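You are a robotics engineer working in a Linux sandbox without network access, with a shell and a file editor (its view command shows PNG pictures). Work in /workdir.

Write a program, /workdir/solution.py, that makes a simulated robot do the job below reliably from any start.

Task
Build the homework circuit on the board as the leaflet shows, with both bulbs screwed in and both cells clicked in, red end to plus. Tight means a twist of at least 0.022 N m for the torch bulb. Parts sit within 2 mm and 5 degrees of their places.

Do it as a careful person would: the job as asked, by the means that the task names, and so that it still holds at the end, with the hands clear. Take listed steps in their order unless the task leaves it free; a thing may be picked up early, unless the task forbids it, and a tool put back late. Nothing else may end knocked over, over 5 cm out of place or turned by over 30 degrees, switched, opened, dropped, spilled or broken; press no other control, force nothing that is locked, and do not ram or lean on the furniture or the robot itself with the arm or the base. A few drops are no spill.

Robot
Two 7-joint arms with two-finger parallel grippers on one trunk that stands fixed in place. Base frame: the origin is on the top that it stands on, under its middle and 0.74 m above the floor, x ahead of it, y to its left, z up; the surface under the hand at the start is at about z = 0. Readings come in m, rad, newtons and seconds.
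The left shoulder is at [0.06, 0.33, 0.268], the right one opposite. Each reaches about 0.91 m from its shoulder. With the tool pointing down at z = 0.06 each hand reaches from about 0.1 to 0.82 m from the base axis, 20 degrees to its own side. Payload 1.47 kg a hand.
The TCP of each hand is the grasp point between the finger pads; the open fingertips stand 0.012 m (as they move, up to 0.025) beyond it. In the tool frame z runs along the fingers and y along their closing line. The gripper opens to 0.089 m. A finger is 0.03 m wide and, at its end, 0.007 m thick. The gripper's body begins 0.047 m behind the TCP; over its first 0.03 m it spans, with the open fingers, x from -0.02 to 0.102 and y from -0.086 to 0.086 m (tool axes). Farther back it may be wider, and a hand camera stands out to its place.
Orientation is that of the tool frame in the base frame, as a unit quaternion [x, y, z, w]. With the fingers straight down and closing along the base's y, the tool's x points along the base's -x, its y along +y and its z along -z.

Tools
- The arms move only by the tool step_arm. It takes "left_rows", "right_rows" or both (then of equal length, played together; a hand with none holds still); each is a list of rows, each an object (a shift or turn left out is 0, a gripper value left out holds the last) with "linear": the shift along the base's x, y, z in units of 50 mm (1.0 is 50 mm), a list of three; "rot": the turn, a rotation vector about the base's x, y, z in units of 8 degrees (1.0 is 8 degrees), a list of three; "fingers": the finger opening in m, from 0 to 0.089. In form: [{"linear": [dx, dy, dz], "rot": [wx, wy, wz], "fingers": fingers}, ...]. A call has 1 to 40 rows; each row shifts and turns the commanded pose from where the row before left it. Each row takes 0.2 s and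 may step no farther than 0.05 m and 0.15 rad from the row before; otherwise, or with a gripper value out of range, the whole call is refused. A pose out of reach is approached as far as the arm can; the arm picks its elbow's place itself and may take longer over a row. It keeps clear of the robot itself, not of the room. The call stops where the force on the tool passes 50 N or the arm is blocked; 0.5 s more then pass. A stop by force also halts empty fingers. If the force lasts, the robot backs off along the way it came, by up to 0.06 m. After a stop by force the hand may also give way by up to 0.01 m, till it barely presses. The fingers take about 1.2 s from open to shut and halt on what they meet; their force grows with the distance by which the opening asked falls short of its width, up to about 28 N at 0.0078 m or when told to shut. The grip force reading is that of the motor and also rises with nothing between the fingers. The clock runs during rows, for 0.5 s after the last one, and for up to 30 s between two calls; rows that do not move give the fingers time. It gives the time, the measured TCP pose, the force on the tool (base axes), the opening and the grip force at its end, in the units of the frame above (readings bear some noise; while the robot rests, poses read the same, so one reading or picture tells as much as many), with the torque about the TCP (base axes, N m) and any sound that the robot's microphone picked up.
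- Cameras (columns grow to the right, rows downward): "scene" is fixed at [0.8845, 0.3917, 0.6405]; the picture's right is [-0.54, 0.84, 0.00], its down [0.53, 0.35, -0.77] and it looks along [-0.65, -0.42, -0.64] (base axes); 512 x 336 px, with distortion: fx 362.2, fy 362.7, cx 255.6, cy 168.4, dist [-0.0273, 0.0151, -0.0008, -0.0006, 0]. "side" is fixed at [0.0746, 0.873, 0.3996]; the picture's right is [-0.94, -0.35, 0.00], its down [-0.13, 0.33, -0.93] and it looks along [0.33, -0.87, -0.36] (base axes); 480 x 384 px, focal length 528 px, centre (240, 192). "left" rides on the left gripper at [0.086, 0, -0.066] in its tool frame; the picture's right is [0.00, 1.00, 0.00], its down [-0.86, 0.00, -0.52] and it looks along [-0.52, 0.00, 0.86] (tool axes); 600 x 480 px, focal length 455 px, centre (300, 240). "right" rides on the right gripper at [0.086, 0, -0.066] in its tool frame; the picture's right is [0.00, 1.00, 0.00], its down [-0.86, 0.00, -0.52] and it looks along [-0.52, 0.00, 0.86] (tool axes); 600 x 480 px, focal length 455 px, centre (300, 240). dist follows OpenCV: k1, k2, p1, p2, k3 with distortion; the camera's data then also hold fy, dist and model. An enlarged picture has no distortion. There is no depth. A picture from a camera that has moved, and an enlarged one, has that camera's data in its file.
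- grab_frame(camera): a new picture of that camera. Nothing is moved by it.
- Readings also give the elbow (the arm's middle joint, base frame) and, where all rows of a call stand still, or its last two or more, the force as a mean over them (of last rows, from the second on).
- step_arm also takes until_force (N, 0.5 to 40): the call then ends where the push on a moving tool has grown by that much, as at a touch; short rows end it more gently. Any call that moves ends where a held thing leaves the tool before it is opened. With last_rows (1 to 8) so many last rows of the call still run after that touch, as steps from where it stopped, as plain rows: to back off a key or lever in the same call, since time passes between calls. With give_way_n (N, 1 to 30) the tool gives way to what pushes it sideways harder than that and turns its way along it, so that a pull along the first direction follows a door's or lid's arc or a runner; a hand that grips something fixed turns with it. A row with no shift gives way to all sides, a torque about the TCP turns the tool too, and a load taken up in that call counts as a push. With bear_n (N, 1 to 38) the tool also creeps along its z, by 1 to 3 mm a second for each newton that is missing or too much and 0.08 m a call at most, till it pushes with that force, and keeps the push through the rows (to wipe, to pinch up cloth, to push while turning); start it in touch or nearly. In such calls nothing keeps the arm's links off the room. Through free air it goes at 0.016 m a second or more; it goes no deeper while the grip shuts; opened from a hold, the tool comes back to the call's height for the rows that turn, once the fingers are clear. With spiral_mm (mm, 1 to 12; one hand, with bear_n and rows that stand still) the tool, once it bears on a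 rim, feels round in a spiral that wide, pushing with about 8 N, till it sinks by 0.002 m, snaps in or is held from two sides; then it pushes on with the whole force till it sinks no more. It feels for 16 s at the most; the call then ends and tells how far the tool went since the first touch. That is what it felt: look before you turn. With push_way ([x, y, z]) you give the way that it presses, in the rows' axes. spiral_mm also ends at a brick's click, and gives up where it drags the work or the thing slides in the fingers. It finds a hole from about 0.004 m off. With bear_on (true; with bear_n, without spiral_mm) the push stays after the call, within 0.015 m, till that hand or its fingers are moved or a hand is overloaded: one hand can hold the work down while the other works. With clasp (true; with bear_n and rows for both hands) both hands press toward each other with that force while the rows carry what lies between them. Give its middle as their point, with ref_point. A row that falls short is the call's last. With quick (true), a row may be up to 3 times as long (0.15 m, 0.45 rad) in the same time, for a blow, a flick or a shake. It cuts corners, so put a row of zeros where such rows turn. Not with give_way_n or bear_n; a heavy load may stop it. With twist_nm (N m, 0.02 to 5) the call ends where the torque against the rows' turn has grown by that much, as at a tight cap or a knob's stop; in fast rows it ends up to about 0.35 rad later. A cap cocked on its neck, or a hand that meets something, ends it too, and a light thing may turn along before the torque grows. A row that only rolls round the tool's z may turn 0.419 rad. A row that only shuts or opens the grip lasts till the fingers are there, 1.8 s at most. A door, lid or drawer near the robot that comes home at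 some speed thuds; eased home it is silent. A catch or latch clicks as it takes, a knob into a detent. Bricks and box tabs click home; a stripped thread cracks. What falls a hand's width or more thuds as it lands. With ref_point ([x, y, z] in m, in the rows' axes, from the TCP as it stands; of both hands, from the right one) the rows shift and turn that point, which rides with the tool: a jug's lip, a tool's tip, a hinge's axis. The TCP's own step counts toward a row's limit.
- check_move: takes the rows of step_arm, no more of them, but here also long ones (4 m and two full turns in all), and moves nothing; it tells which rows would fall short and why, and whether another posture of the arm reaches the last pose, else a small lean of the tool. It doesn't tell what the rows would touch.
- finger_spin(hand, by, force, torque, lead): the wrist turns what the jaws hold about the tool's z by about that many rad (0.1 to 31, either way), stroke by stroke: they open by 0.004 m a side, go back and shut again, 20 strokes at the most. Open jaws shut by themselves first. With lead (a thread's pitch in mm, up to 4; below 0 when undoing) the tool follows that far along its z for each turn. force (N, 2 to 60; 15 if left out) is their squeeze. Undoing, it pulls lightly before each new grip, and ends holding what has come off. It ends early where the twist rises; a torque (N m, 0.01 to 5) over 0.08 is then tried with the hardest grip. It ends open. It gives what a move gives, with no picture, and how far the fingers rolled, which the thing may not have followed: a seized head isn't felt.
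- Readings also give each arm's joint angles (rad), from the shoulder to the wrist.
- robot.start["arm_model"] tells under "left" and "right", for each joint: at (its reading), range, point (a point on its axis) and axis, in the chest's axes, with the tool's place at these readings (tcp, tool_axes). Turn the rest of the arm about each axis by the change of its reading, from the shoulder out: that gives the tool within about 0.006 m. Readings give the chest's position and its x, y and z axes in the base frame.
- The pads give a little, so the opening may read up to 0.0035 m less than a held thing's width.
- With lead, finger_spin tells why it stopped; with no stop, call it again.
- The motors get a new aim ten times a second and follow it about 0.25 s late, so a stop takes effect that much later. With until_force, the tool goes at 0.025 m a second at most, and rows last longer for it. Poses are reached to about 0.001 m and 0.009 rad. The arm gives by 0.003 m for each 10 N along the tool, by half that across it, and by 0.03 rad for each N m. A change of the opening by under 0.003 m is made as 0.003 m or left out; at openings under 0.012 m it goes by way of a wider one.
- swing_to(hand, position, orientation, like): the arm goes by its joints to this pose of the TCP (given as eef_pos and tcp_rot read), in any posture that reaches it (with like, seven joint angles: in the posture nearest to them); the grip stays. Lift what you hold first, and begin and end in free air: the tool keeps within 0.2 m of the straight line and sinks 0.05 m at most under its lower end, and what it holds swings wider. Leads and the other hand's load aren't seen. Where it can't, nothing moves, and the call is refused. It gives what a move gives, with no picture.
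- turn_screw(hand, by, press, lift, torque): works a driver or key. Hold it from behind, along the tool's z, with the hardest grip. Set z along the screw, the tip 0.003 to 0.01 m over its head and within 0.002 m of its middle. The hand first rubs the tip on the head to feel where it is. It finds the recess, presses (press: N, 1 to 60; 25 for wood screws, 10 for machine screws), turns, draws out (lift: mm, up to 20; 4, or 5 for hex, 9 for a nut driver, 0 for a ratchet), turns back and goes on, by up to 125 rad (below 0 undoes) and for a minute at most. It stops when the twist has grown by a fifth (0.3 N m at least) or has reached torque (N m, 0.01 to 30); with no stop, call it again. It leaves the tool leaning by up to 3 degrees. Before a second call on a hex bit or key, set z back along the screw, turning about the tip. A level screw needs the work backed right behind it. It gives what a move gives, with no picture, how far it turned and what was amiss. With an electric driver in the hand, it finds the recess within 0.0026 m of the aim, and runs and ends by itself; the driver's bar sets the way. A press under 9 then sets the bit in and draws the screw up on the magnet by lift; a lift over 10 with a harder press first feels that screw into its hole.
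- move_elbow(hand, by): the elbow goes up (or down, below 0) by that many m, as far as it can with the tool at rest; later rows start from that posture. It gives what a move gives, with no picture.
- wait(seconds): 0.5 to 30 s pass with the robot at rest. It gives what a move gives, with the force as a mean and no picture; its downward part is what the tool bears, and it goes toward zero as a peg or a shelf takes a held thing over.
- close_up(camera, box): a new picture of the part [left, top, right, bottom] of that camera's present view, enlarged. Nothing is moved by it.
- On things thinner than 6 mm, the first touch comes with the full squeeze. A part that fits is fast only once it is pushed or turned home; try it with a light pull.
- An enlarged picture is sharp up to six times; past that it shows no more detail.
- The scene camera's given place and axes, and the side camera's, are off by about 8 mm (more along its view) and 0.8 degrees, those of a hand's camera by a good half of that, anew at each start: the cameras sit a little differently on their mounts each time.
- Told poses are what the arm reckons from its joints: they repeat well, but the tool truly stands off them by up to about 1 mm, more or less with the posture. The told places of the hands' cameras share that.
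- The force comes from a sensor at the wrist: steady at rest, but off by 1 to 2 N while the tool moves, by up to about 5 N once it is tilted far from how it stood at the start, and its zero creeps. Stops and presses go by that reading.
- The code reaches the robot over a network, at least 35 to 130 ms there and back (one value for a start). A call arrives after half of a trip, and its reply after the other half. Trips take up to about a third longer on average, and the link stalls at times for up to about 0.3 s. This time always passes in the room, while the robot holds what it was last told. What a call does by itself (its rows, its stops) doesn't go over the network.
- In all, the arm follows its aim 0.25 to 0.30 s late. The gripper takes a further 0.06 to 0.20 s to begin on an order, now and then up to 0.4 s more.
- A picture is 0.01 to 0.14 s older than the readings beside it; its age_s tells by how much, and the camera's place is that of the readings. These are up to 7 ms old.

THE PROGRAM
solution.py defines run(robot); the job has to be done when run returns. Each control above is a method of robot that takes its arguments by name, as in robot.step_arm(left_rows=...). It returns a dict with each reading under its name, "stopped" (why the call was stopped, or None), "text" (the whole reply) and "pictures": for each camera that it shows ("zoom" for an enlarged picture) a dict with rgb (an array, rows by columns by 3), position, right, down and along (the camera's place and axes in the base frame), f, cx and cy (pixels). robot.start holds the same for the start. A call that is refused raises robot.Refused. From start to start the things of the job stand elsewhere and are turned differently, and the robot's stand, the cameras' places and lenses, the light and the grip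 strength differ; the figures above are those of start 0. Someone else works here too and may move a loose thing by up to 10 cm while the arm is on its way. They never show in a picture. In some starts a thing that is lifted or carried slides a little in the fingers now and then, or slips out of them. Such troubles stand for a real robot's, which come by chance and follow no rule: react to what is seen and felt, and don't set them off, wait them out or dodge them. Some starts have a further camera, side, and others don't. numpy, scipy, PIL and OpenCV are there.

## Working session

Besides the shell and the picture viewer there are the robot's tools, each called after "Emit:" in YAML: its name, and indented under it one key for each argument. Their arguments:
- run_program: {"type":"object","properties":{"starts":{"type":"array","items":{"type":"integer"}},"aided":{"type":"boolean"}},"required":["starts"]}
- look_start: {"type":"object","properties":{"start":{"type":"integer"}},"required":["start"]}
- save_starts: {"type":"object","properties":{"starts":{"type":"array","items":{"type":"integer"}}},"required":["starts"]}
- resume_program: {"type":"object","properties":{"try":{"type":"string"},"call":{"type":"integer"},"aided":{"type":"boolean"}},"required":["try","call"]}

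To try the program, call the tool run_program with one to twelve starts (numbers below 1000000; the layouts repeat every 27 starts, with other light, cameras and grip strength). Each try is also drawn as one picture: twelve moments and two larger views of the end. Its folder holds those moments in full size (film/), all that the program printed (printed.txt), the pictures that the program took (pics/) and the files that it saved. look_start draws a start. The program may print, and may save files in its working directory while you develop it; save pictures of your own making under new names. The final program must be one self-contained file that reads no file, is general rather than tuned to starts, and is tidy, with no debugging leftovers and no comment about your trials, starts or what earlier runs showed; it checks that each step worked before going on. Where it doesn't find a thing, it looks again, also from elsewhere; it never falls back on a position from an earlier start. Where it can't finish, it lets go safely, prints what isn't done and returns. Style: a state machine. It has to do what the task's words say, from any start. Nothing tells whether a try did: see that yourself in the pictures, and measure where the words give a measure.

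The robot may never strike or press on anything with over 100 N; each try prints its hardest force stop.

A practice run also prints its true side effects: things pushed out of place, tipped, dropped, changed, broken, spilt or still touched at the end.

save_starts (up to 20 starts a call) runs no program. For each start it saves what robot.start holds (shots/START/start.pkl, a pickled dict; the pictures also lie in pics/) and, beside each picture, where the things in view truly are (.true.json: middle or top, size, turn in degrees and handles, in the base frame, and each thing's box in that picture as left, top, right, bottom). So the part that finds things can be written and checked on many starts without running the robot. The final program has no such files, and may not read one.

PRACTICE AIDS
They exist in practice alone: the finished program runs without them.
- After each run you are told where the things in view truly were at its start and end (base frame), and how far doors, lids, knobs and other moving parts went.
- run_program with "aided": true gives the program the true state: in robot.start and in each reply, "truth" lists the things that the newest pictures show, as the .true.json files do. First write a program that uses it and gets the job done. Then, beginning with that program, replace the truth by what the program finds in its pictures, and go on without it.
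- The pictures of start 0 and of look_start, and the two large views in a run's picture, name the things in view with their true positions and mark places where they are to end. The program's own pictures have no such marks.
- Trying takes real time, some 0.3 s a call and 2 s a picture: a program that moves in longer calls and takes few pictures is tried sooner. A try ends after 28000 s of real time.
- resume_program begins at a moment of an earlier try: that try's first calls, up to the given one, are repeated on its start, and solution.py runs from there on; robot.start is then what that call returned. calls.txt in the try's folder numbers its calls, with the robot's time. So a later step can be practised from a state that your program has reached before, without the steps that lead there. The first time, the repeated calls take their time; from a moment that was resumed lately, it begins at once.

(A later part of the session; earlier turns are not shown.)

View /workdir/viz/lay0.png

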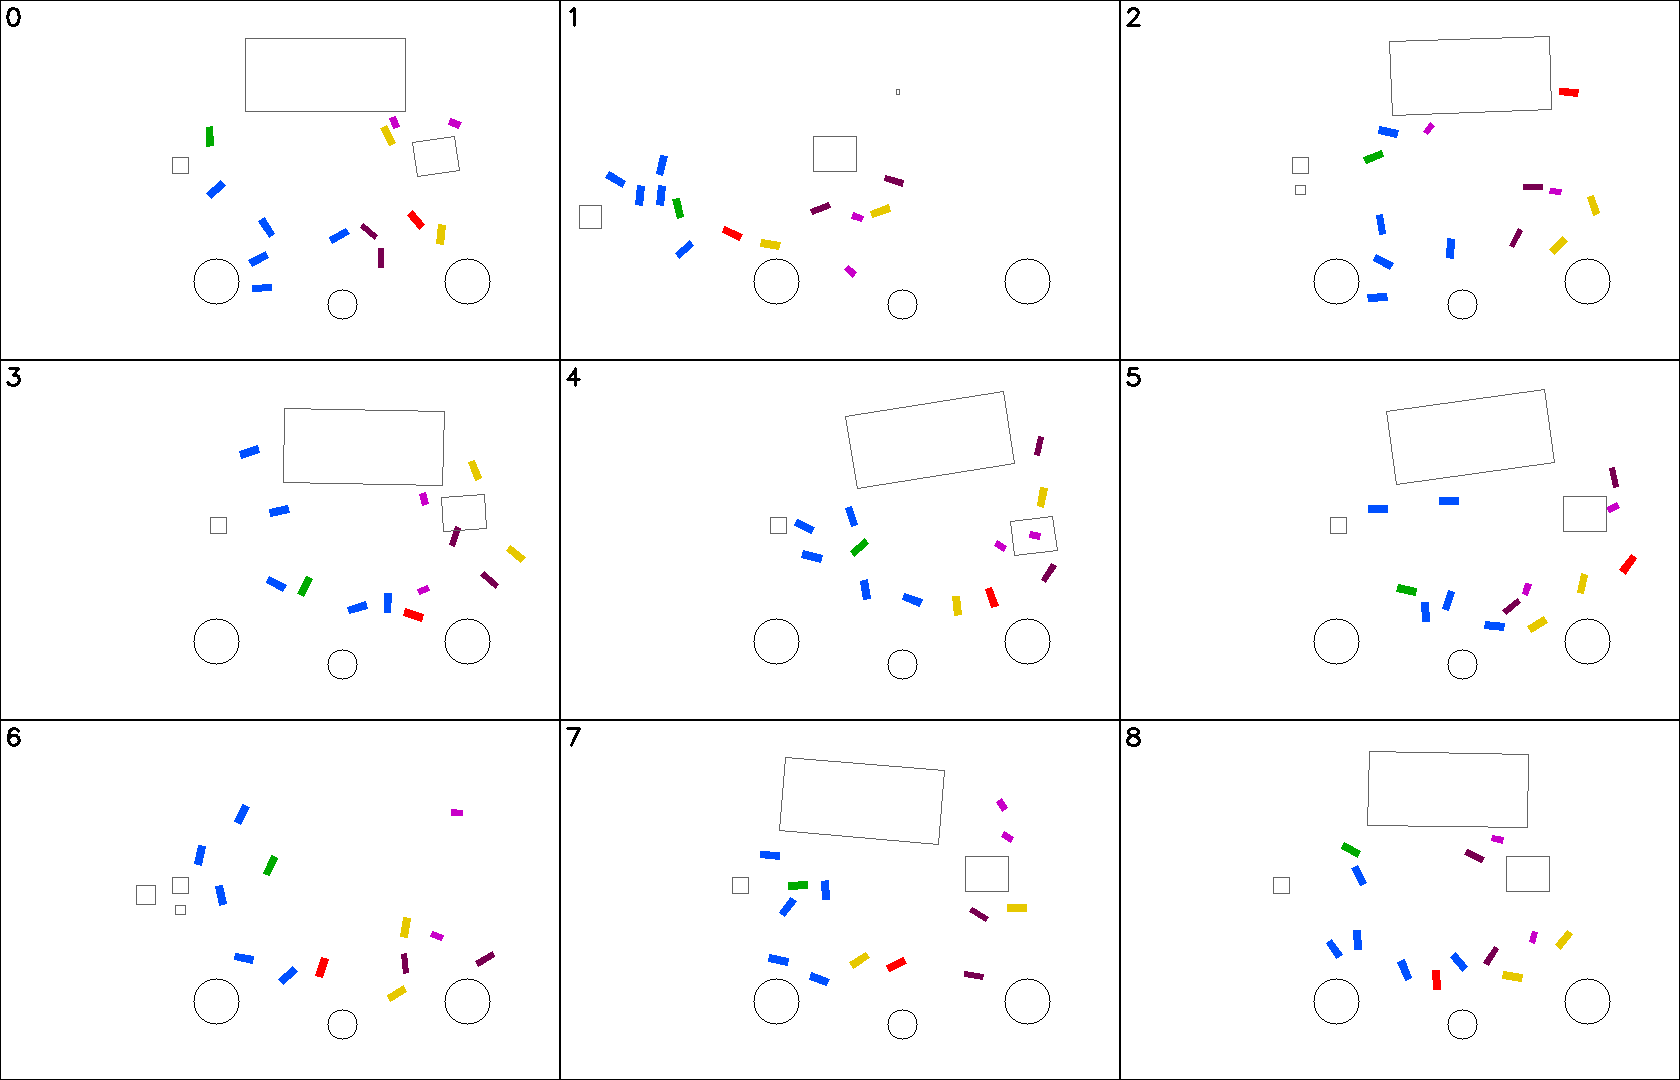

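View /workdir/viz/scenes1.png

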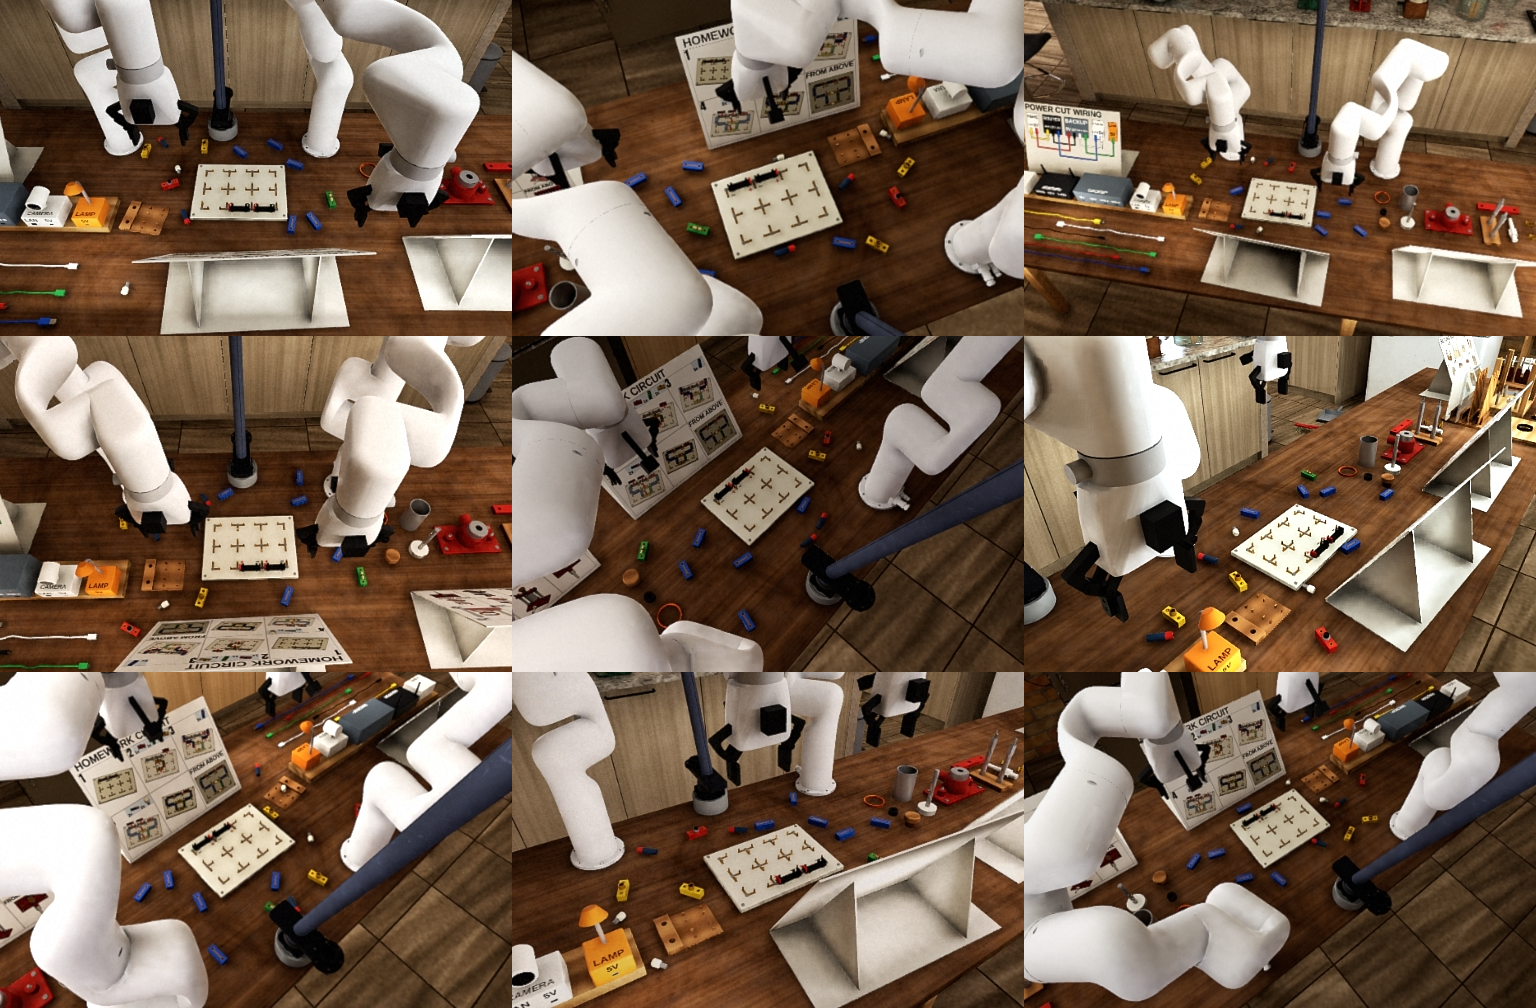

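View /workdir/viz/scenes2.png

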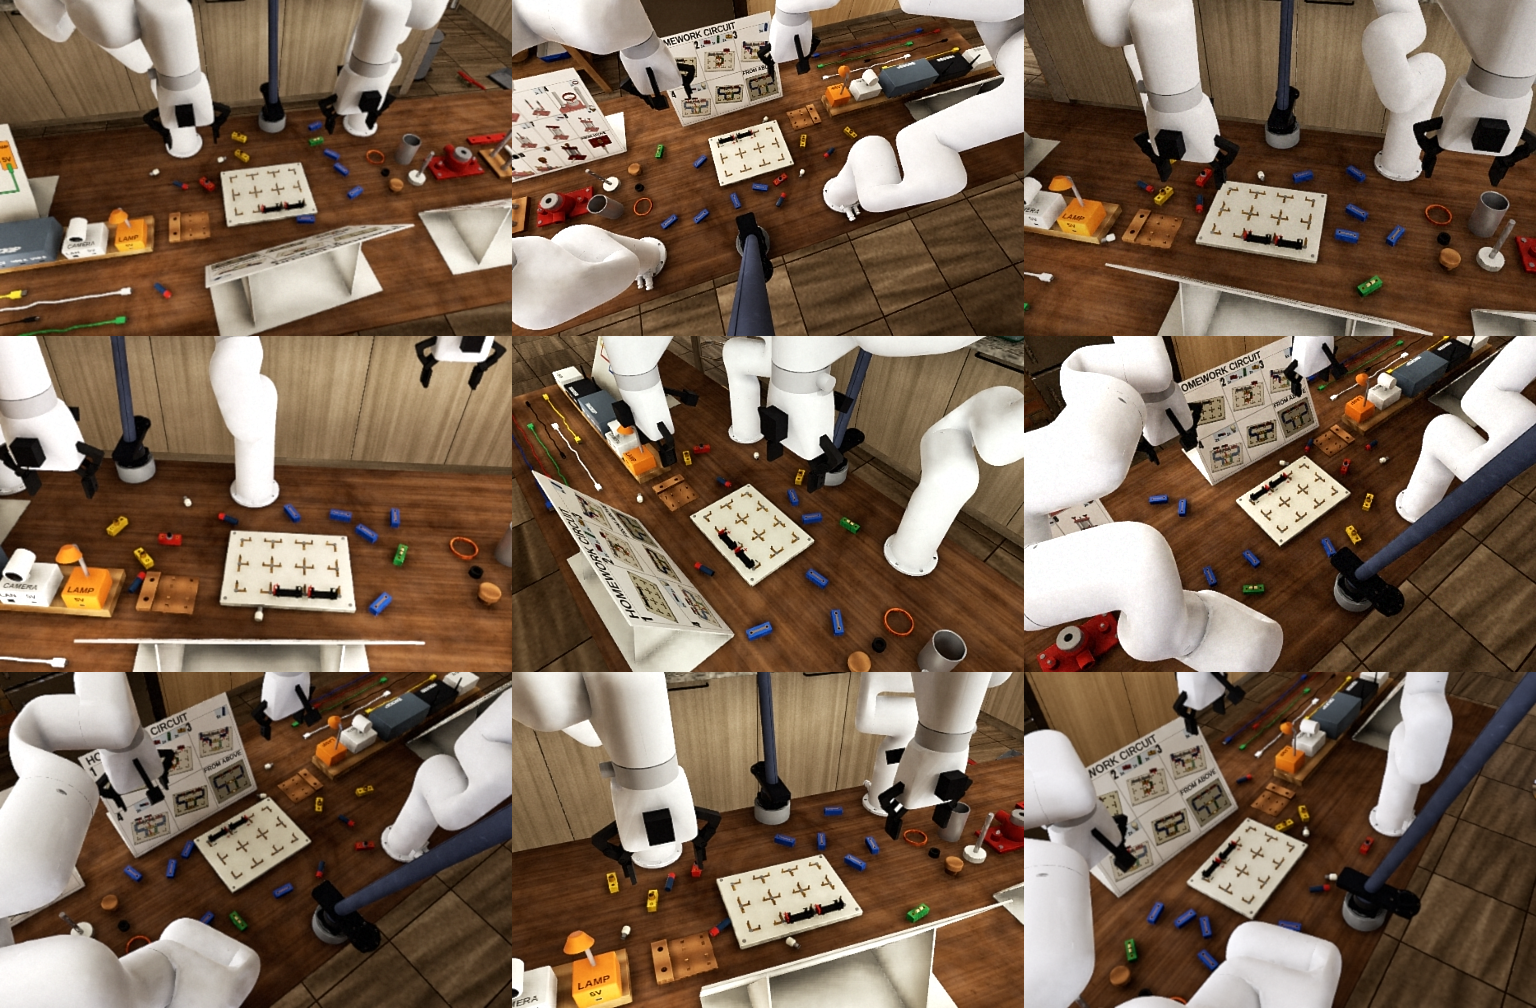

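```bash
cd /workdir; cat > solution.py <<'E'
import numpy as np, os, sys, pickle
from scipy.spatial.transform import Rotation as Rot

def down(yaw, pitch=0.0):
    return Rot.from_euler('z', yaw) * Rot.from_euler('y', pitch) * Rot.from_quat([0, 1, 0, 0])

def run(robot):
    print(os.getcwd(), os.listdir('.'), sys.path, os.path.exists('/workdir/tools'))
    st = {'r': robot.start}
    print(robot.start.get('truth'))
    print([m for m in dir(robot) if not m.startswith('_')])
    def go(hand, p, R, fingers=None):
        r = st['r']
        p0 = np.array(r[hand + '_eef_pos']); R0 = Rot.from_quat(r[hand + '_tcp_rot'])
        d = np.array(p) - p0; w = (R * R0.inv()).as_rotvec()
        n = int(max(1, np.ceil(np.linalg.norm(d) / 0.04), np.ceil(np.linalg.norm(w) / 0.13)))
        row = {'linear': list(d / n / 0.05), 'rot': list(np.degrees(w) / n / 8)}
        if fingers is not None: row['fingers'] = fingers
        st['r'] = robot.step_arm(**{hand + '_rows': [row] * n})
        print(st['r']['text'], list(st['r']['pictures']))
    go('left', [0.25, 0.45, 0.3], down(0))
    go('right', [0.33, 0.043, 0.22], down(0, -1.2))
    r = robot.grab_frame(camera='right'); print(r['text'], r.keys())
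    for box in ([100, 100, 300, 260], [200, 100, 400, 260], [300, 100, 500, 260], [100, 200, 300, 360], [200, 200, 400, 360], [300, 200, 500, 360]):
        r = robot.close_up(camera='right', box=box)
    print(r['text'], {k: (v if k != 'rgb' else v.shape) for k, v in r['pictures']['zoom'].items()})
    go('right', [0.33, 0.043, 0.15], down(0, 0.3))
    robot.grab_frame(camera='right')
    go('right', [0.33, 0.043, 0.08], down(0, 0.0))
    robot.grab_frame(camera='right')
E
```

```text
(no output)
```

Emit:
run_program:
  starts: [0]
  aided: true

```text
start 0: the program ran to its end; ended at 10 s after 13 calls; force stops 0; side effects: none; picture: runs/003_start0/film.png
truly, at the start (base frame, m): blue link middle [0.18, 0.007, 0.008], turned -61.0 degrees; blue link middle [0.042, 0.211, 0.008], turned 93.0 degrees; blue link middle [0.201, 0.198, 0.008], turned 33.0 degrees; blue link middle [0.301, 0.331, 0.008], turned -48.0 degrees; blue link middle [0.118, 0.219, 0.008], turned -60.0 degrees; red switch block middle [0.221, -0.195, 0.014], turned 41.0 degrees; green resistor block middle [0.441, 0.348, 0.011], turned -178.0 degrees; yellow bulb holder middle [0.183, -0.261, 0.013], turned 175.0 degrees; yellow bulb holder middle [0.444, -0.121, 0.013], turned 27.0 degrees; torch bulb middle [0.475, -0.297, 0.007], turned -112.0 degrees; red-tipped cell middle [0.122, -0.102, 0.007], turned 180.0 degrees; torch bulb middle [0.477, -0.138, 0.008], turned -158.0 degrees; red-tipped cell middle [0.191, -0.071, 0.007], turned -132.0 degrees; circuit leaflet middle [0.603, 0.043, 0.133], turned -90.0 degrees; bulb and cell rack middle [0.388, -0.247, 0.007], turned -82.0 degrees; wooden push knob middle [0.365, 0.425, 0.017], turned -90.0 degrees
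truly, at the end (base frame, m): blue link middle [0.18, 0.007, 0.008], turned -61.0 degrees; blue link middle [0.042, 0.211, 0.008], turned 93.0 degrees; blue link middle [0.201, 0.198, 0.008], turned 33.0 degrees; blue link middle [0.301, 0.331, 0.008], turned -48.0 degrees; blue link middle [0.118, 0.219, 0.008], turned -60.0 degrees; red switch block middle [0.221, -0.195, 0.014], turned 41.0 degrees; green resistor block middle [0.441, 0.348, 0.011], turned -178.0 degrees; yellow bulb holder middle [0.183, -0.261, 0.013], turned 175.0 degrees; yellow bulb holder middle [0.444, -0.121, 0.013], turned 27.0 degrees; torch bulb middle [0.475, -0.297, 0.007], turned -112.0 degrees; red-tipped cell middle [0.122, -0.102, 0.007], turned 180.0 degrees; torch bulb middle [0.477, -0.138, 0.008], turned -158.0 degrees; red-tipped cell middle [0.191, -0.071, 0.007], turned -132.0 degrees; steel barrel middle [0.245, 0.515, 0.045], turned -90.0 degrees; circuit leaflet middle [0.603, 0.043, 0.133], turned -90.0 degrees; white piston middle [0.34, 0.515, 0.066], turned -90.0 degrees
0.047, 0.605, 0.3093]
right_eef_pos: [0.3299, 0.0432, 0.2212]
right_tcp_rot: [-0.001, 0.824, 0.001, 0.567]
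right_contact_force: [-0.7, -0.8, 0.5]
right_wrist_torque: [0.03, 0.01, 0.1]
right_finger_gap: 0.0889
right_gripper_force: 0.0
right_joint angles: [0.232, -0.119, 1.129, 2.464, -1.395, 1.082, -0.801]
right_elbow: [0.0369, -0.287, 0.5617]
right joints allow a turn about the tool's z of: [5.585, -2.094]
chest position: [-0.0, -0.0001, 0.2681]
chest axes: [[1.0, 0.0, 0.0], [0.0, 1.0, 0.0], [0.0, 0.0, 1.0]] []
taken dict_keys(['stopped', 'text', 'taken', 'truth', 'pictures'])
3.00 times; it has an f, cx and cy of its own {'position': array([0.2375, 0.0433, 0.1639]), 'right': array([-0.0012,  1.    , -0.0017]), 'down': array([-0.1756,  0.0014,  0.9844]), 'along': array([0.9844, 0.0015, 0.1756]), 'f': 1363.9, 'cx': 0.0, 'cy': 120.0, 'age_s': 0.023, 'rgb': (480, 600, 3)}
time_s: 8.3
left_eef_pos: [0.2494, 0.4509, 0.2996]
left_tcp_rot: [0.001, 1.0, 0.0, 0.001]
left_contact_force: [0.0, 0.0, 0.0]
left_wrist_torque: [0.01, 0.0, 0.0]
left_finger_gap: 0.0889
left_gripper_force: 0.1
left_joint angles: [1.098, -1.578, -0.597, 2.419, -0.742, 2.155, -2.508]
left_elbow: [-0.047, 0.605, 0.3093]
right_eef_pos: [0.3299, 0.0426, 0.1499]
right_tcp_rot: [0.0, 0.988, -0.002, -0.153]
right_contact_force: [-0.5, 0.6, -0.5]
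right_wrist_torque: [-0.09, -0.06, 0.04]
right_finger_gap: 0.0889
right_gripper_force: 0.1
right_joint angles: [0.312, 0.246, 0.564, 1.998, 0.112, 1.138, -2.325]
right_elbow: [0.16, -0.2679, 0.5409]
right joints allow a turn about the tool's z of: [5.411, -1.571]
chest position: [-0.0, -0.0001, 0.2681]
chest axes: [[1.0, 0.0, 0.0], [0.0, 1.0, 0.0], [0.0, 0.0, 1.0]] []
time_s: 9.6
left_eef_pos: [0.2494, 0.4508, 0.2997]
left_tcp_rot: [0.001, 1.0, 0.0, 0.0]
left_contact_force: [0.0, 0.0, 0.0]
left_wrist_torque: [0.0, -0.01, 0.0]
left_finger_gap: 0.0889
left_gripper_force: 0.1
left_joint angles: [1.098, -1.578, -0.597, 2.419, -0.74, 2.155, -2.508]
left_elbow: [-0.047, 0.605, 0.3093]
right_eef_pos: [0.3306, 0.0428, 0.0803]
right_tcp_rot: [0.001, 1.0, 0.0, 0.0]
right_contact_force: [0.1, 0.3, -0.1]
right_wrist_torque: [-0.03, 0.01, 0.01]
right_finger_gap: 0.0889
right_gripper_force: 0.0
right_joint angles: [0.426, 0.229, 0.52, 2.262, -0.178, 0.688, -2.066]
right_elbow: [0.1499, -0.2611, 0.5429]
right joints allow a turn about the tool's z of: [5.236, -1.571]
chest position: [-0.0, -0.0001, 0.2681]
chest axes: [[1.0, 0.0, 0.0], [0.0, 1.0, 0.0], [0.0, 0.0, 1.0]] []
```

```bash
cd /workdir; ls -R runs/003_start0; head -c 3000 runs/003_start0/printed.txt; cat runs/003_start0/calls.txt
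```

```text
runs/003_start0:
calls.txt
film
film.png
pics
printed.txt
solution.py

runs/003_start0/film:
00_0s.png
01_0s.png
02_0s.png
03_5s.png
04_5s.png
05_5s.png
06_5s.png
07_5s.png
08_5s.png
09_10s.png
10_10s.png
11_10s.png

runs/003_start0/pics:
000_left.json
000_left.png
000_right.json
000_right.png
000_scene.json
000_scene.png
000_side.json
000_side.png
003_right.json
003_right.png
004_zoom.json
004_zoom.png
005_zoom.json
005_zoom.png
006_zoom.json
006_zoom.png
008_zoom.json
008_zoom.png
009_zoom.json
009_zoom.png
010_zoom.json
010_zoom.png
012_right.json
012_right.png
014_right.json
014_right.png
[{'name': 'blue link', 'centre': [0.18, 0.007, 0.008], 'size': [0.05, 0.018, 0.016], 'yaw': -61.0, 'tilt': 0, 'foot_top_z': [0.0, 0.016]}, {'name': 'blue link', 'centre': [0.042, 0.211, 0.008], 'size': [0.05, 0.018, 0.016], 'yaw': 93.0, 'tilt': 0, 'foot_top_z': [0.0, 0.016]}, {'name': 'blue link', 'centre': [0.201, 0.198, 0.008], 'size': [0.05, 0.018, 0.016], 'yaw': 33.0, 'tilt': 0, 'foot_top_z': [0.0, 0.016]}, {'name': 'blue link', 'centre': [0.301, 0.331, 0.008], 'size': [0.05, 0.018, 0.016], 'yaw': -48.0, 'tilt': 0, 'foot_top_z': [0.0, 0.016]}, {'name': 'blue link', 'centre': [0.118, 0.219, 0.008], 'size': [0.05, 0.018, 0.016], 'yaw': -60.0, 'tilt': 0, 'foot_top_z': [0.0, 0.016]}, {'name': 'red switch block', 'centre': [0.221, -0.195, 0.014], 'size': [0.05, 0.018, 0.027], 'yaw': 41.0, 'tilt': 0, 'foot_top_z': [0.0, 0.027]}, {'name': 'green resistor block', 'centre': [0.441, 0.348, 0.011], 'size': [0.05, 0.018, 0.023], 'yaw': -178.0, 'tilt': 0, 'foot_top_z': [0.0, 0.023]}, {'name': 'yellow bulb holder', 'centre': [0.183, -0.261, 0.013], 'size': [0.05, 0.018, 0.026], 'yaw': 175.0, 'tilt': 0, 'foot_top_z': [0.0, 0.026]}, {'name': 'yellow bulb holder', 'centre': [0.444,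 -0.121, 0.013], 'size': [0.05, 0.018, 0.026], 'yaw': 27.0, 'tilt': 0, 'foot_top_z': [0.0, 0.026]}, {'name': 'torch bulb', 'centre': [0.475, -0.297, 0.007], 'size': [0.015, 0.015, 0.029], 'yaw': -112.0, 'tilt': 93, 'foot_top_z': [-0.002, 0.017]}, {'name': 'red-tipped cell', 'centre': [0.122, -0.102, 0.007], 'size': [0.05, 0.014, 0.014], 'yaw': 180.0, 'tilt': 0, 'foot_top_z': [0.0, 0.014]}, {'name': 'torch bulb', 'centre': [0.477, -0.138, 0.008], 'size': [0.015, 0.015, 0.029], 'yaw': -158.0, 'tilt': 93, 'foot_top_z': [-0.003, 0.018]}, {'name': 'red-tipped cell', 'centre': [0.191, -0.071, 0.007], 'size': [0.05, 0.014, 0.014], 'yaw': -132.0, 'tilt': 11, 'foot_top_z': [-0.001, 0.015]}, {'name': 'circuit leaflet', 'centre': [0.603, 0.043, 0.133], 'size': [0.42, 0.193, 0.265], 'yaw': -90.0, 'tilt': 0, 'foot_top_z': [0.0, 0.265]}, {'name': 'bulb and cell rack', 'centre': [0.388, -0.247, 0.007], 'size': [0.112, 0.09, 0.013], 'yaw': -82.0, 'tilt': 0, 'foot_top_z': [0.0, 0.013]}, {'name': 'wooden push knob', 'centre': [0.365, 0.425, 0.017], 'size': [0.042, 0.042, 0.033], 'yaw': -90.0, 'tilt': 0, 'foot_top_z': [0.0, 0.033]}]
['Refused', 'start']
time_s: 2.0
left_eef_pos: [0.2486, 0.451, 0.2994]
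left_tcp_rot: [0.001, 1.0, -0.001, 0.003]
left_contact_force: [0.0, 0.4, 0.1]
left_wrist_torque: [-0.05, 0.01, 0.0]
left_finger_gap: 0.0889
le1 2.0 s step_arm
2 4.8 s step_arm
3 4.8 s grab_frame
4 4.9 s close_up
5 5.0 s close_up
6 5.1 s close_up
7 5.1 s close_up
8 5.2 s close_up
9 5.3 s close_up
10 8.3 s step_arm
11 8.4 s grab_frame
12 9.6 s step_arm
13 9.7 s grab_frame
```

View /workdir/runs/003_start0/pics/003_right.png

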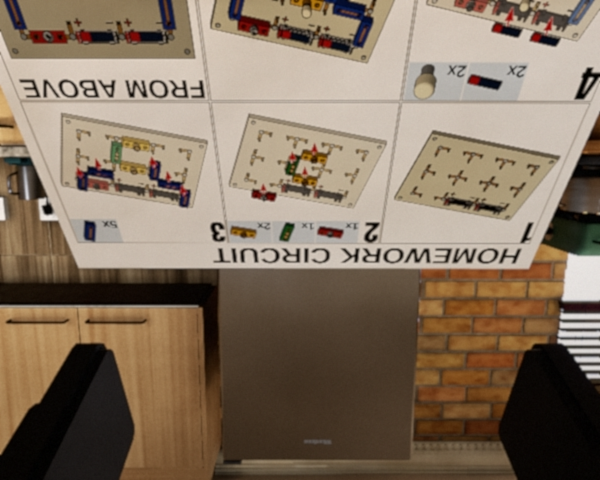

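View /workdir/runs/003_start0/pics/012_right.png

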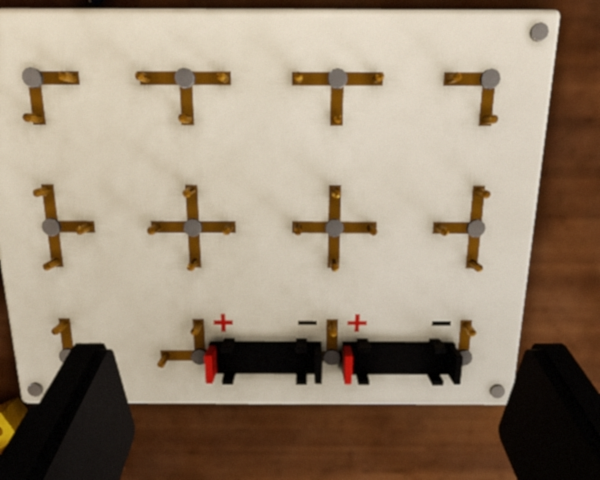

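View /workdir/runs/003_start0/pics/014_right.png

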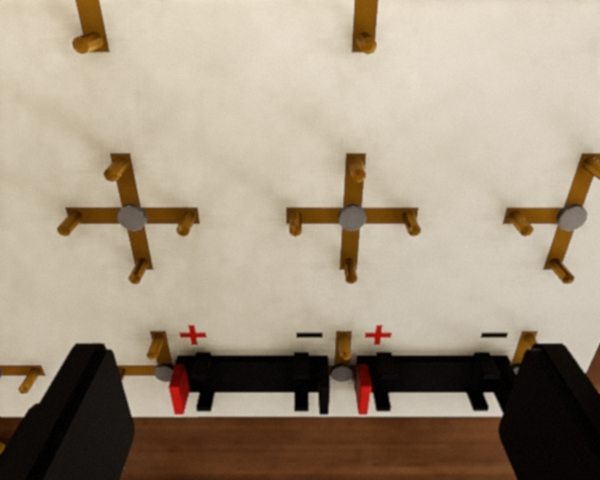

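```bash
cd /workdir; cat > tools/exlib.py <<'E'
import numpy as np, os, sys, pickle, cv2
from scipy.spatial.transform import Rotation as Rot

def down(yaw, pitch=0.0):
    return Rot.from_euler('z', yaw) * Rot.from_euler('y', pitch) * Rot.from_quat([0, 1, 0, 0])

class X:
    def __init__(s, robot):
        s.robot = robot; s.r = robot.start
    def go(s, hand, p, R, fingers=None, step=0.04, show=False, **kw):
        r = s.r
        p0 = np.array(r[hand + '_eef_pos']); R0 = Rot.from_quat(r[hand + '_tcp_rot'])
        d = np.array(p) - p0; w = (R * R0.inv()).as_rotvec()
        n = int(max(1, np.ceil(np.linalg.norm(d) / step), np.ceil(np.linalg.norm(w) / 0.13)))
        row = {'linear': list(d / n / 0.05), 'rot': list(np.degrees(w) / n / 8)}
        if fingers is not None: row['fingers'] = fingers
        s.r = s.robot.step_arm(**{hand + '_rows': [row] * n}, **kw)
        s.rep(hand, show)
        return s.r
    def rep(s, hand, show=False):
        r = s.r
        if show: print(r['text'])
        else: print(hand, r['time_s'], r[hand+'_eef_pos'], r[hand+'_tcp_rot'], 'F', r[hand+'_contact_force'], 'T', r[hand+'_wrist_torque'], 'gap', r[hand+'_finger_gap'], r[hand+'_gripper_force'], r['stopped'], [l for l in r['text'].split('\n') if not l.startswith(('left','right','chest','time_s'))])
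    def zoom_at(s, cam, P, name, k=4):
        p = s.robot.grab_frame(camera=cam)['pictures'][cam]
        d = np.array(P) - p['position']
        z = d @ p['along']; u = p['cx'] + p['f'] * (d @ p['right']) / z; v = p['cy'] + p['f'] * (d @ p['down']) / z
        h, w = p['rgb'].shape[:2]
        hw, hh = w / k / 2, h / k / 2
        u = min(max(u, hw), w - hw); v = min(max(v, hh), h - hh)
        z = s.robot.close_up(camera=cam, box=[int(u - hw), int(v - hh), int(u + hw), int(v + hh)])['pictures']['zoom']
        cv2.imwrite(name + '.png', z['rgb'][:, :, ::-1]); pickle.dump(z, open(name + '.pkl', 'wb'))
        return z
E
cat > solution.py <<'E'
import sys; sys.path.insert(0,'/workdir/tools')
from exlib import *
def run(robot):
    x = X(robot)
    x.go('left', [0.25, 0.45, 0.3], down(0))
    x.go('right', [0.33, 0.043, 0.25], down(0, -0.6))
    robot.grab_frame(camera='right')
    for i, y in enumerate([0.183, 0.043, -0.097]):
        for j, (xx, z) in enumerate([(0.615, 0.18), (0.54, 0.065)]):
            x.zoom_at('right', [xx, y, z], f'leaf{j}{i}', 2.3)
    x.go('right', [0.30, -0.15, 0.25], down(0, 0))
    x.go('right', [0.23, -0.19, 0.10], down(0, 0))
    x.zoom_at('right', [0.221, -0.195, 0.014], 'switch', 3)
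    x.zoom_at('right', [0.183, -0.261, 0.013], 'holder', 3)
    x.go('right', [0.2, -0.07, 0.10], down(0, 0))
    x.zoom_at('right', [0.191, -0.071, 0.007], 'cell', 3)
    x.zoom_at('right', [0.18, 0.007, 0.008], 'link', 3)
    x.go('right', [0.40, -0.25, 0.10], down(0, 0))
    x.zoom_at('right', [0.388, -0.247, 0.007], 'rack', 1.5)
    x.zoom_at('right', [0.475, -0.297, 0.007], 'bulb', 5)
    x.go('left', [0.40, 0.35, 0.10], down(0))
    x.zoom_at('left', [0.441, 0.348, 0.011], 'res', 3)
    x.zoom_at('left', [0.365, 0.425, 0.017], 'knob', 3)
E
```

```text
(no output)
```

Emit:
run_program:
  starts: [0]

```text
start 0: the program ran to its end; ended at 15 s after 36 calls; force stops 0; side effects: none; picture: runs/004_start0/film.png
truly, at the start (base frame, m): blue link middle [0.18, 0.007, 0.008], turned -61.0 degrees; blue link middle [0.042, 0.211, 0.008], turned 93.0 degrees; blue link middle [0.201, 0.198, 0.008], turned 33.0 degrees; blue link middle [0.301, 0.331, 0.008], turned -48.0 degrees; blue link middle [0.118, 0.219, 0.008], turned -60.0 degrees; red switch block middle [0.221, -0.195, 0.014], turned 41.0 degrees; green resistor block middle [0.441, 0.348, 0.011], turned -178.0 degrees; yellow bulb holder middle [0.183, -0.261, 0.013], turned 175.0 degrees; yellow bulb holder middle [0.444, -0.121, 0.013], turned 27.0 degrees; torch bulb middle [0.475, -0.297, 0.007], turned -112.0 degrees; red-tipped cell middle [0.122, -0.102, 0.007], turned 180.0 degrees; torch bulb middle [0.477, -0.138, 0.008], turned -158.0 degrees; red-tipped cell middle [0.191, -0.071, 0.007], turned -132.0 degrees; circuit leaflet middle [0.603, 0.043, 0.133], turned -90.0 degrees; bulb and cell rack middle [0.388, -0.247, 0.007], turned -82.0 degrees; wooden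 push knob middle [0.365, 0.425, 0.017], turned -90.0 degrees
truly, at the end (base frame, m): blue link middle [0.18, 0.007, 0.008], turned -61.0 degrees; blue link middle [0.042, 0.211, 0.008], turned 93.0 degrees; blue link middle [0.201, 0.198, 0.008], turned 33.0 degrees; blue link middle [0.301, 0.331, 0.008], turned -48.0 degrees; blue link middle [0.118, 0.219, 0.008], turned -60.0 degrees; red switch block middle [0.221, -0.195, 0.014], turned 41.0 degrees; green resistor block middle [0.441, 0.348, 0.011], turned -178.0 degrees; yellow bulb holder middle [0.183, -0.261, 0.013], turned 175.0 degrees; yellow bulb holder middle [0.444, -0.121, 0.013], turned 27.0 degrees; torch bulb middle [0.475, -0.297, 0.007], turned -112.0 degrees; red-tipped cell middle [0.122, -0.102, 0.007], turned 180.0 degrees; torch bulb middle [0.477, -0.138, 0.008], turned -158.0 degrees; red-tipped cell middle [0.191, -0.071, 0.007], turned -132.0 degrees; bulb and cell rack middle [0.388, -0.247, 0.007], turned -82.0 degrees; wooden push knob middle [0.365, 0.425, 0.017], turned -90.0 degrees; rubber buffer middle [0.3, 0.425, 0.007], turned -90.0 degrees
left 2.0 [0.2486, 0.451, 0.2994] [0.001, 1.0, -0.001, 0.003] F [0.0, 0.4, 0.1] T [-0.05, 0.01, 0.0] gap 0.0889 0.0 None []
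right 3.6 [0.3297, 0.0431, 0.2503] [0.0, 0.955, 0.0, 0.297] F [0.1, -0.8, 0.0] T [0.09, 0.03, 0.06] gap 0.0889 0.2 None []
right 6.3 [0.3002, -0.1497, 0.2502] [-0.002, 1.0, 0.005, 0.001] F [0.0, 0.0, 0.0] T [-0.02, 0.01, 0.0] gap 0.0889 0.0 None []
right 7.9 [0.2306, -0.1905, 0.0999] [0.003, 1.0, -0.004, -0.002] F [-0.1, 0.0, -0.2] T [-0.01, -0.01, 0.0] gap 0.0889 0.0 None []
right 9.8 [0.1992, -0.0696, 0.0997] [-0.001, 1.0, -0.001, 0.0] F [0.0, 0.2, -0.2] T [-0.02, -0.01, 0.01] gap 0.0889 0.1 None []
right 12.3 [0.401, -0.2506, 0.0994] [-0.001, 1.0, 0.0, 0.0] F [-0.2, 0.2, -0.1] T [-0.02, -0.03, 0.0] gap 0.0889 0.0 None []
left 14.8 [0.4001, 0.3499, 0.0997] [-0.002, 1.0, 0.0, -0.001] F [0.5, 0.1, 0.1] T [-0.01, 0.08, -0.01] gap 0.0889 0.1 None []
```

```bash
cd /workdir/runs/004_start0; python3 - <<'E'
import cv2,numpy as np
g=[[cv2.imread(f'leaf{j}{i}.png')[::-1,::-1] for i in range(3)] for j in range(2)]
g=[[cv2.resize(i,(600,480)) for i in r] for r in g]
cv2.imwrite('/workdir/viz/leaf.png',np.vstack([np.hstack(r) for r in g]))
n=['switch','holder','cell','link','rack','bulb','res','knob']
g=[cv2.resize(cv2.imread(k+'.png'),(450,360)) for k in n]
cv2.imwrite('/workdir/viz/parts.png',np.vstack([np.hstack(g[:4]),np.hstack(g[4:])]))
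E
```

```text
(no output)
```

View /workdir/viz/leaf.png

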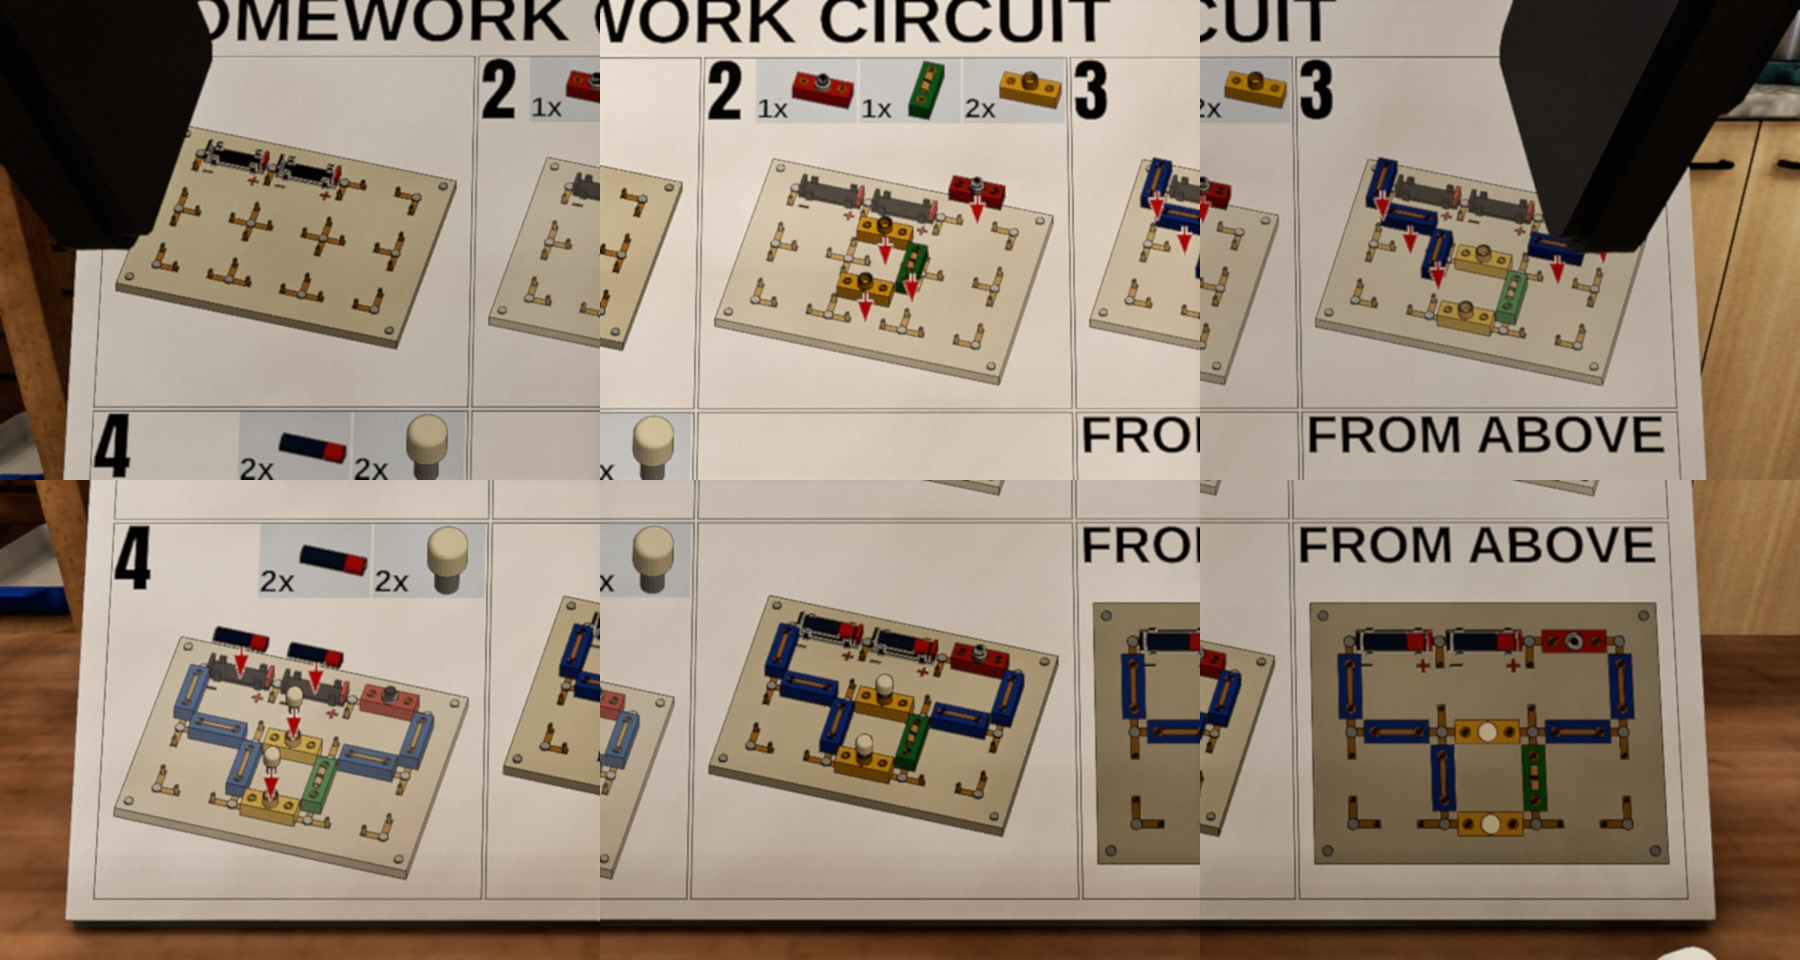

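View /workdir/viz/parts.png

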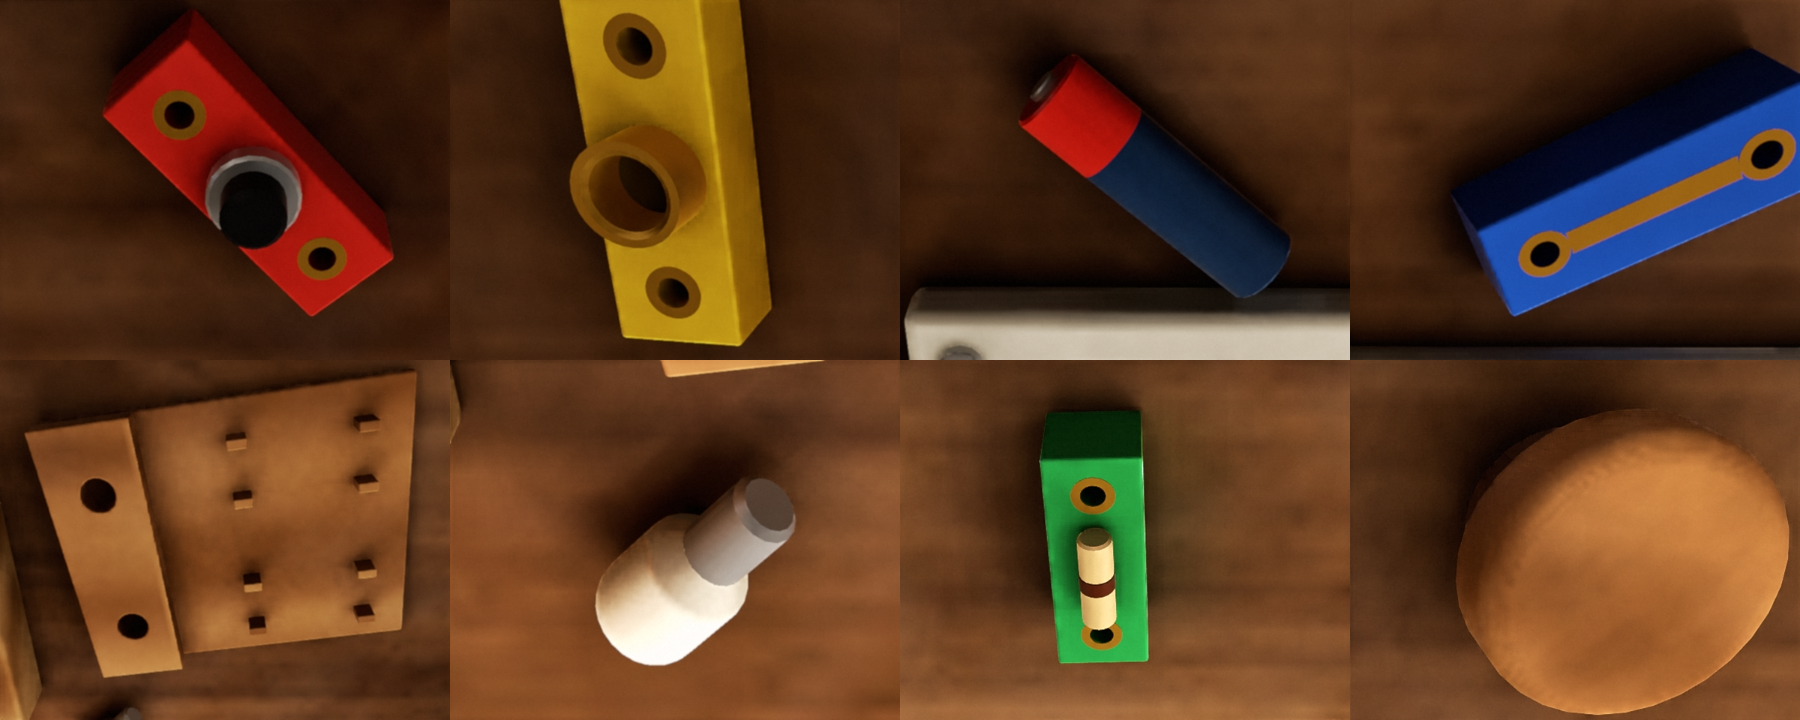

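```bash
cd /workdir; cat >> tools/exlib.py <<'E'
    def snap(s, cam, name):
        p = s.robot.grab_frame(camera=cam)['pictures'][cam]
        cv2.imwrite(name + '.png', p['rgb'][:, :, ::-1]); pickle.dump((p, s.r), open(name + '.pkl', 'wb'))
        return p
    def rest(s, t=0.5):
        s.r = s.robot.wait(seconds=t); return s.r
E
cat > solution.py <<'E'
import sys; sys.path.insert(0,'/workdir/tools')
from exlib import *
def run(robot):
    x = X(robot)
    r = robot.check_move(right_rows=[{'linear':[0,0,-2]},{'linear':[10,0,0]},{'linear':[-16,-4,0]}]); print({k:v for k,v in r.items()})
    r = robot.check_move(right_rows=[{'linear':[0,0,-2]}]); print({k:v for k,v in r.items()})
    x.r = robot.swing_to(hand='left', position=[0.25,0.45,0.3], orientation=[0,1,0,0], like=[-0.5,0,0,1.0,0,1.0,-2.5]); x.rep('left', True)
    x.go('right', [0.33, 0.03, 0.22], down(0, 0))
    k = 0
    for p, yaw, pitch in [([0.33,0.03,0.16],0,0.3),([0.31,0.03,0.16],0,0.0),([0.33,0.03,0.10],0,0.2),([0.31,0.03,0.16],0.7,0.1),([0.31,0.03,0.16],1.5,0.1),([0.31,0.03,0.16],-0.7,0.1),([0.31,0.03,0.16],-1.5,0.1),([0.31,0.03,0.1],-1.5,0.0),([0.36,0.06,0.06],-1.0,0.0),([0.36,0.06,0.06],0,0.0)]:
        x.go('right', p, down(yaw, pitch)); x.rest()
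        x.snap('right', f'b{k}'); k += 1
    x.zoom_at('right', [0.375, 0.09, 0.02], 'cradle0', 2)
    x.zoom_at('right', [0.31, 0.06, 0.02], 'pins0', 3)
    x.go('right', [0.36,0.06,0.1], down(0.8, -0.0))
    x.go('right', [0.36,0.0,0.09], down(1.5, -0.3))
    x.zoom_at('right', [0.375, 0.06, 0.02], 'cradle1', 2)
    x.go('right', [0.30,0.06,0.12], down(0, -0.0))
    x.go('right', [0.30,0.08,0.11], down(0, -0.55))
    x.zoom_at('right', [0.375, 0.08, 0.02], 'cradle2', 2)
    x.go('right', [0.30,0.0,0.25], down(0, 0))
    x.go('right', [0.30,0.0,0.25], down(1.57, 0))
    x.go('left', [0.30,0.22,0.25], down(0, 0))
    x.r = robot.swing_to(hand='left', position=[0.30,0.17,0.32], orientation=list(down(-1.57,-1.0).as_quat())); x.rep('left', True)
    for g in (0.089, 0.05, 0.03, 0.018, 0.0):
        x.r = robot.step_arm(right_rows=[{'fingers': g}]); x.rep('right')
        x.snap('left', f'g{int(g*1000)}'); x.snap('right', f'own{int(g*1000)}')
    x.go('right', [0.30,0.0,0.25], down(0, 0), fingers=0.018)
    x.snap('left', 'gside')
E
```

```text
(no output)
```

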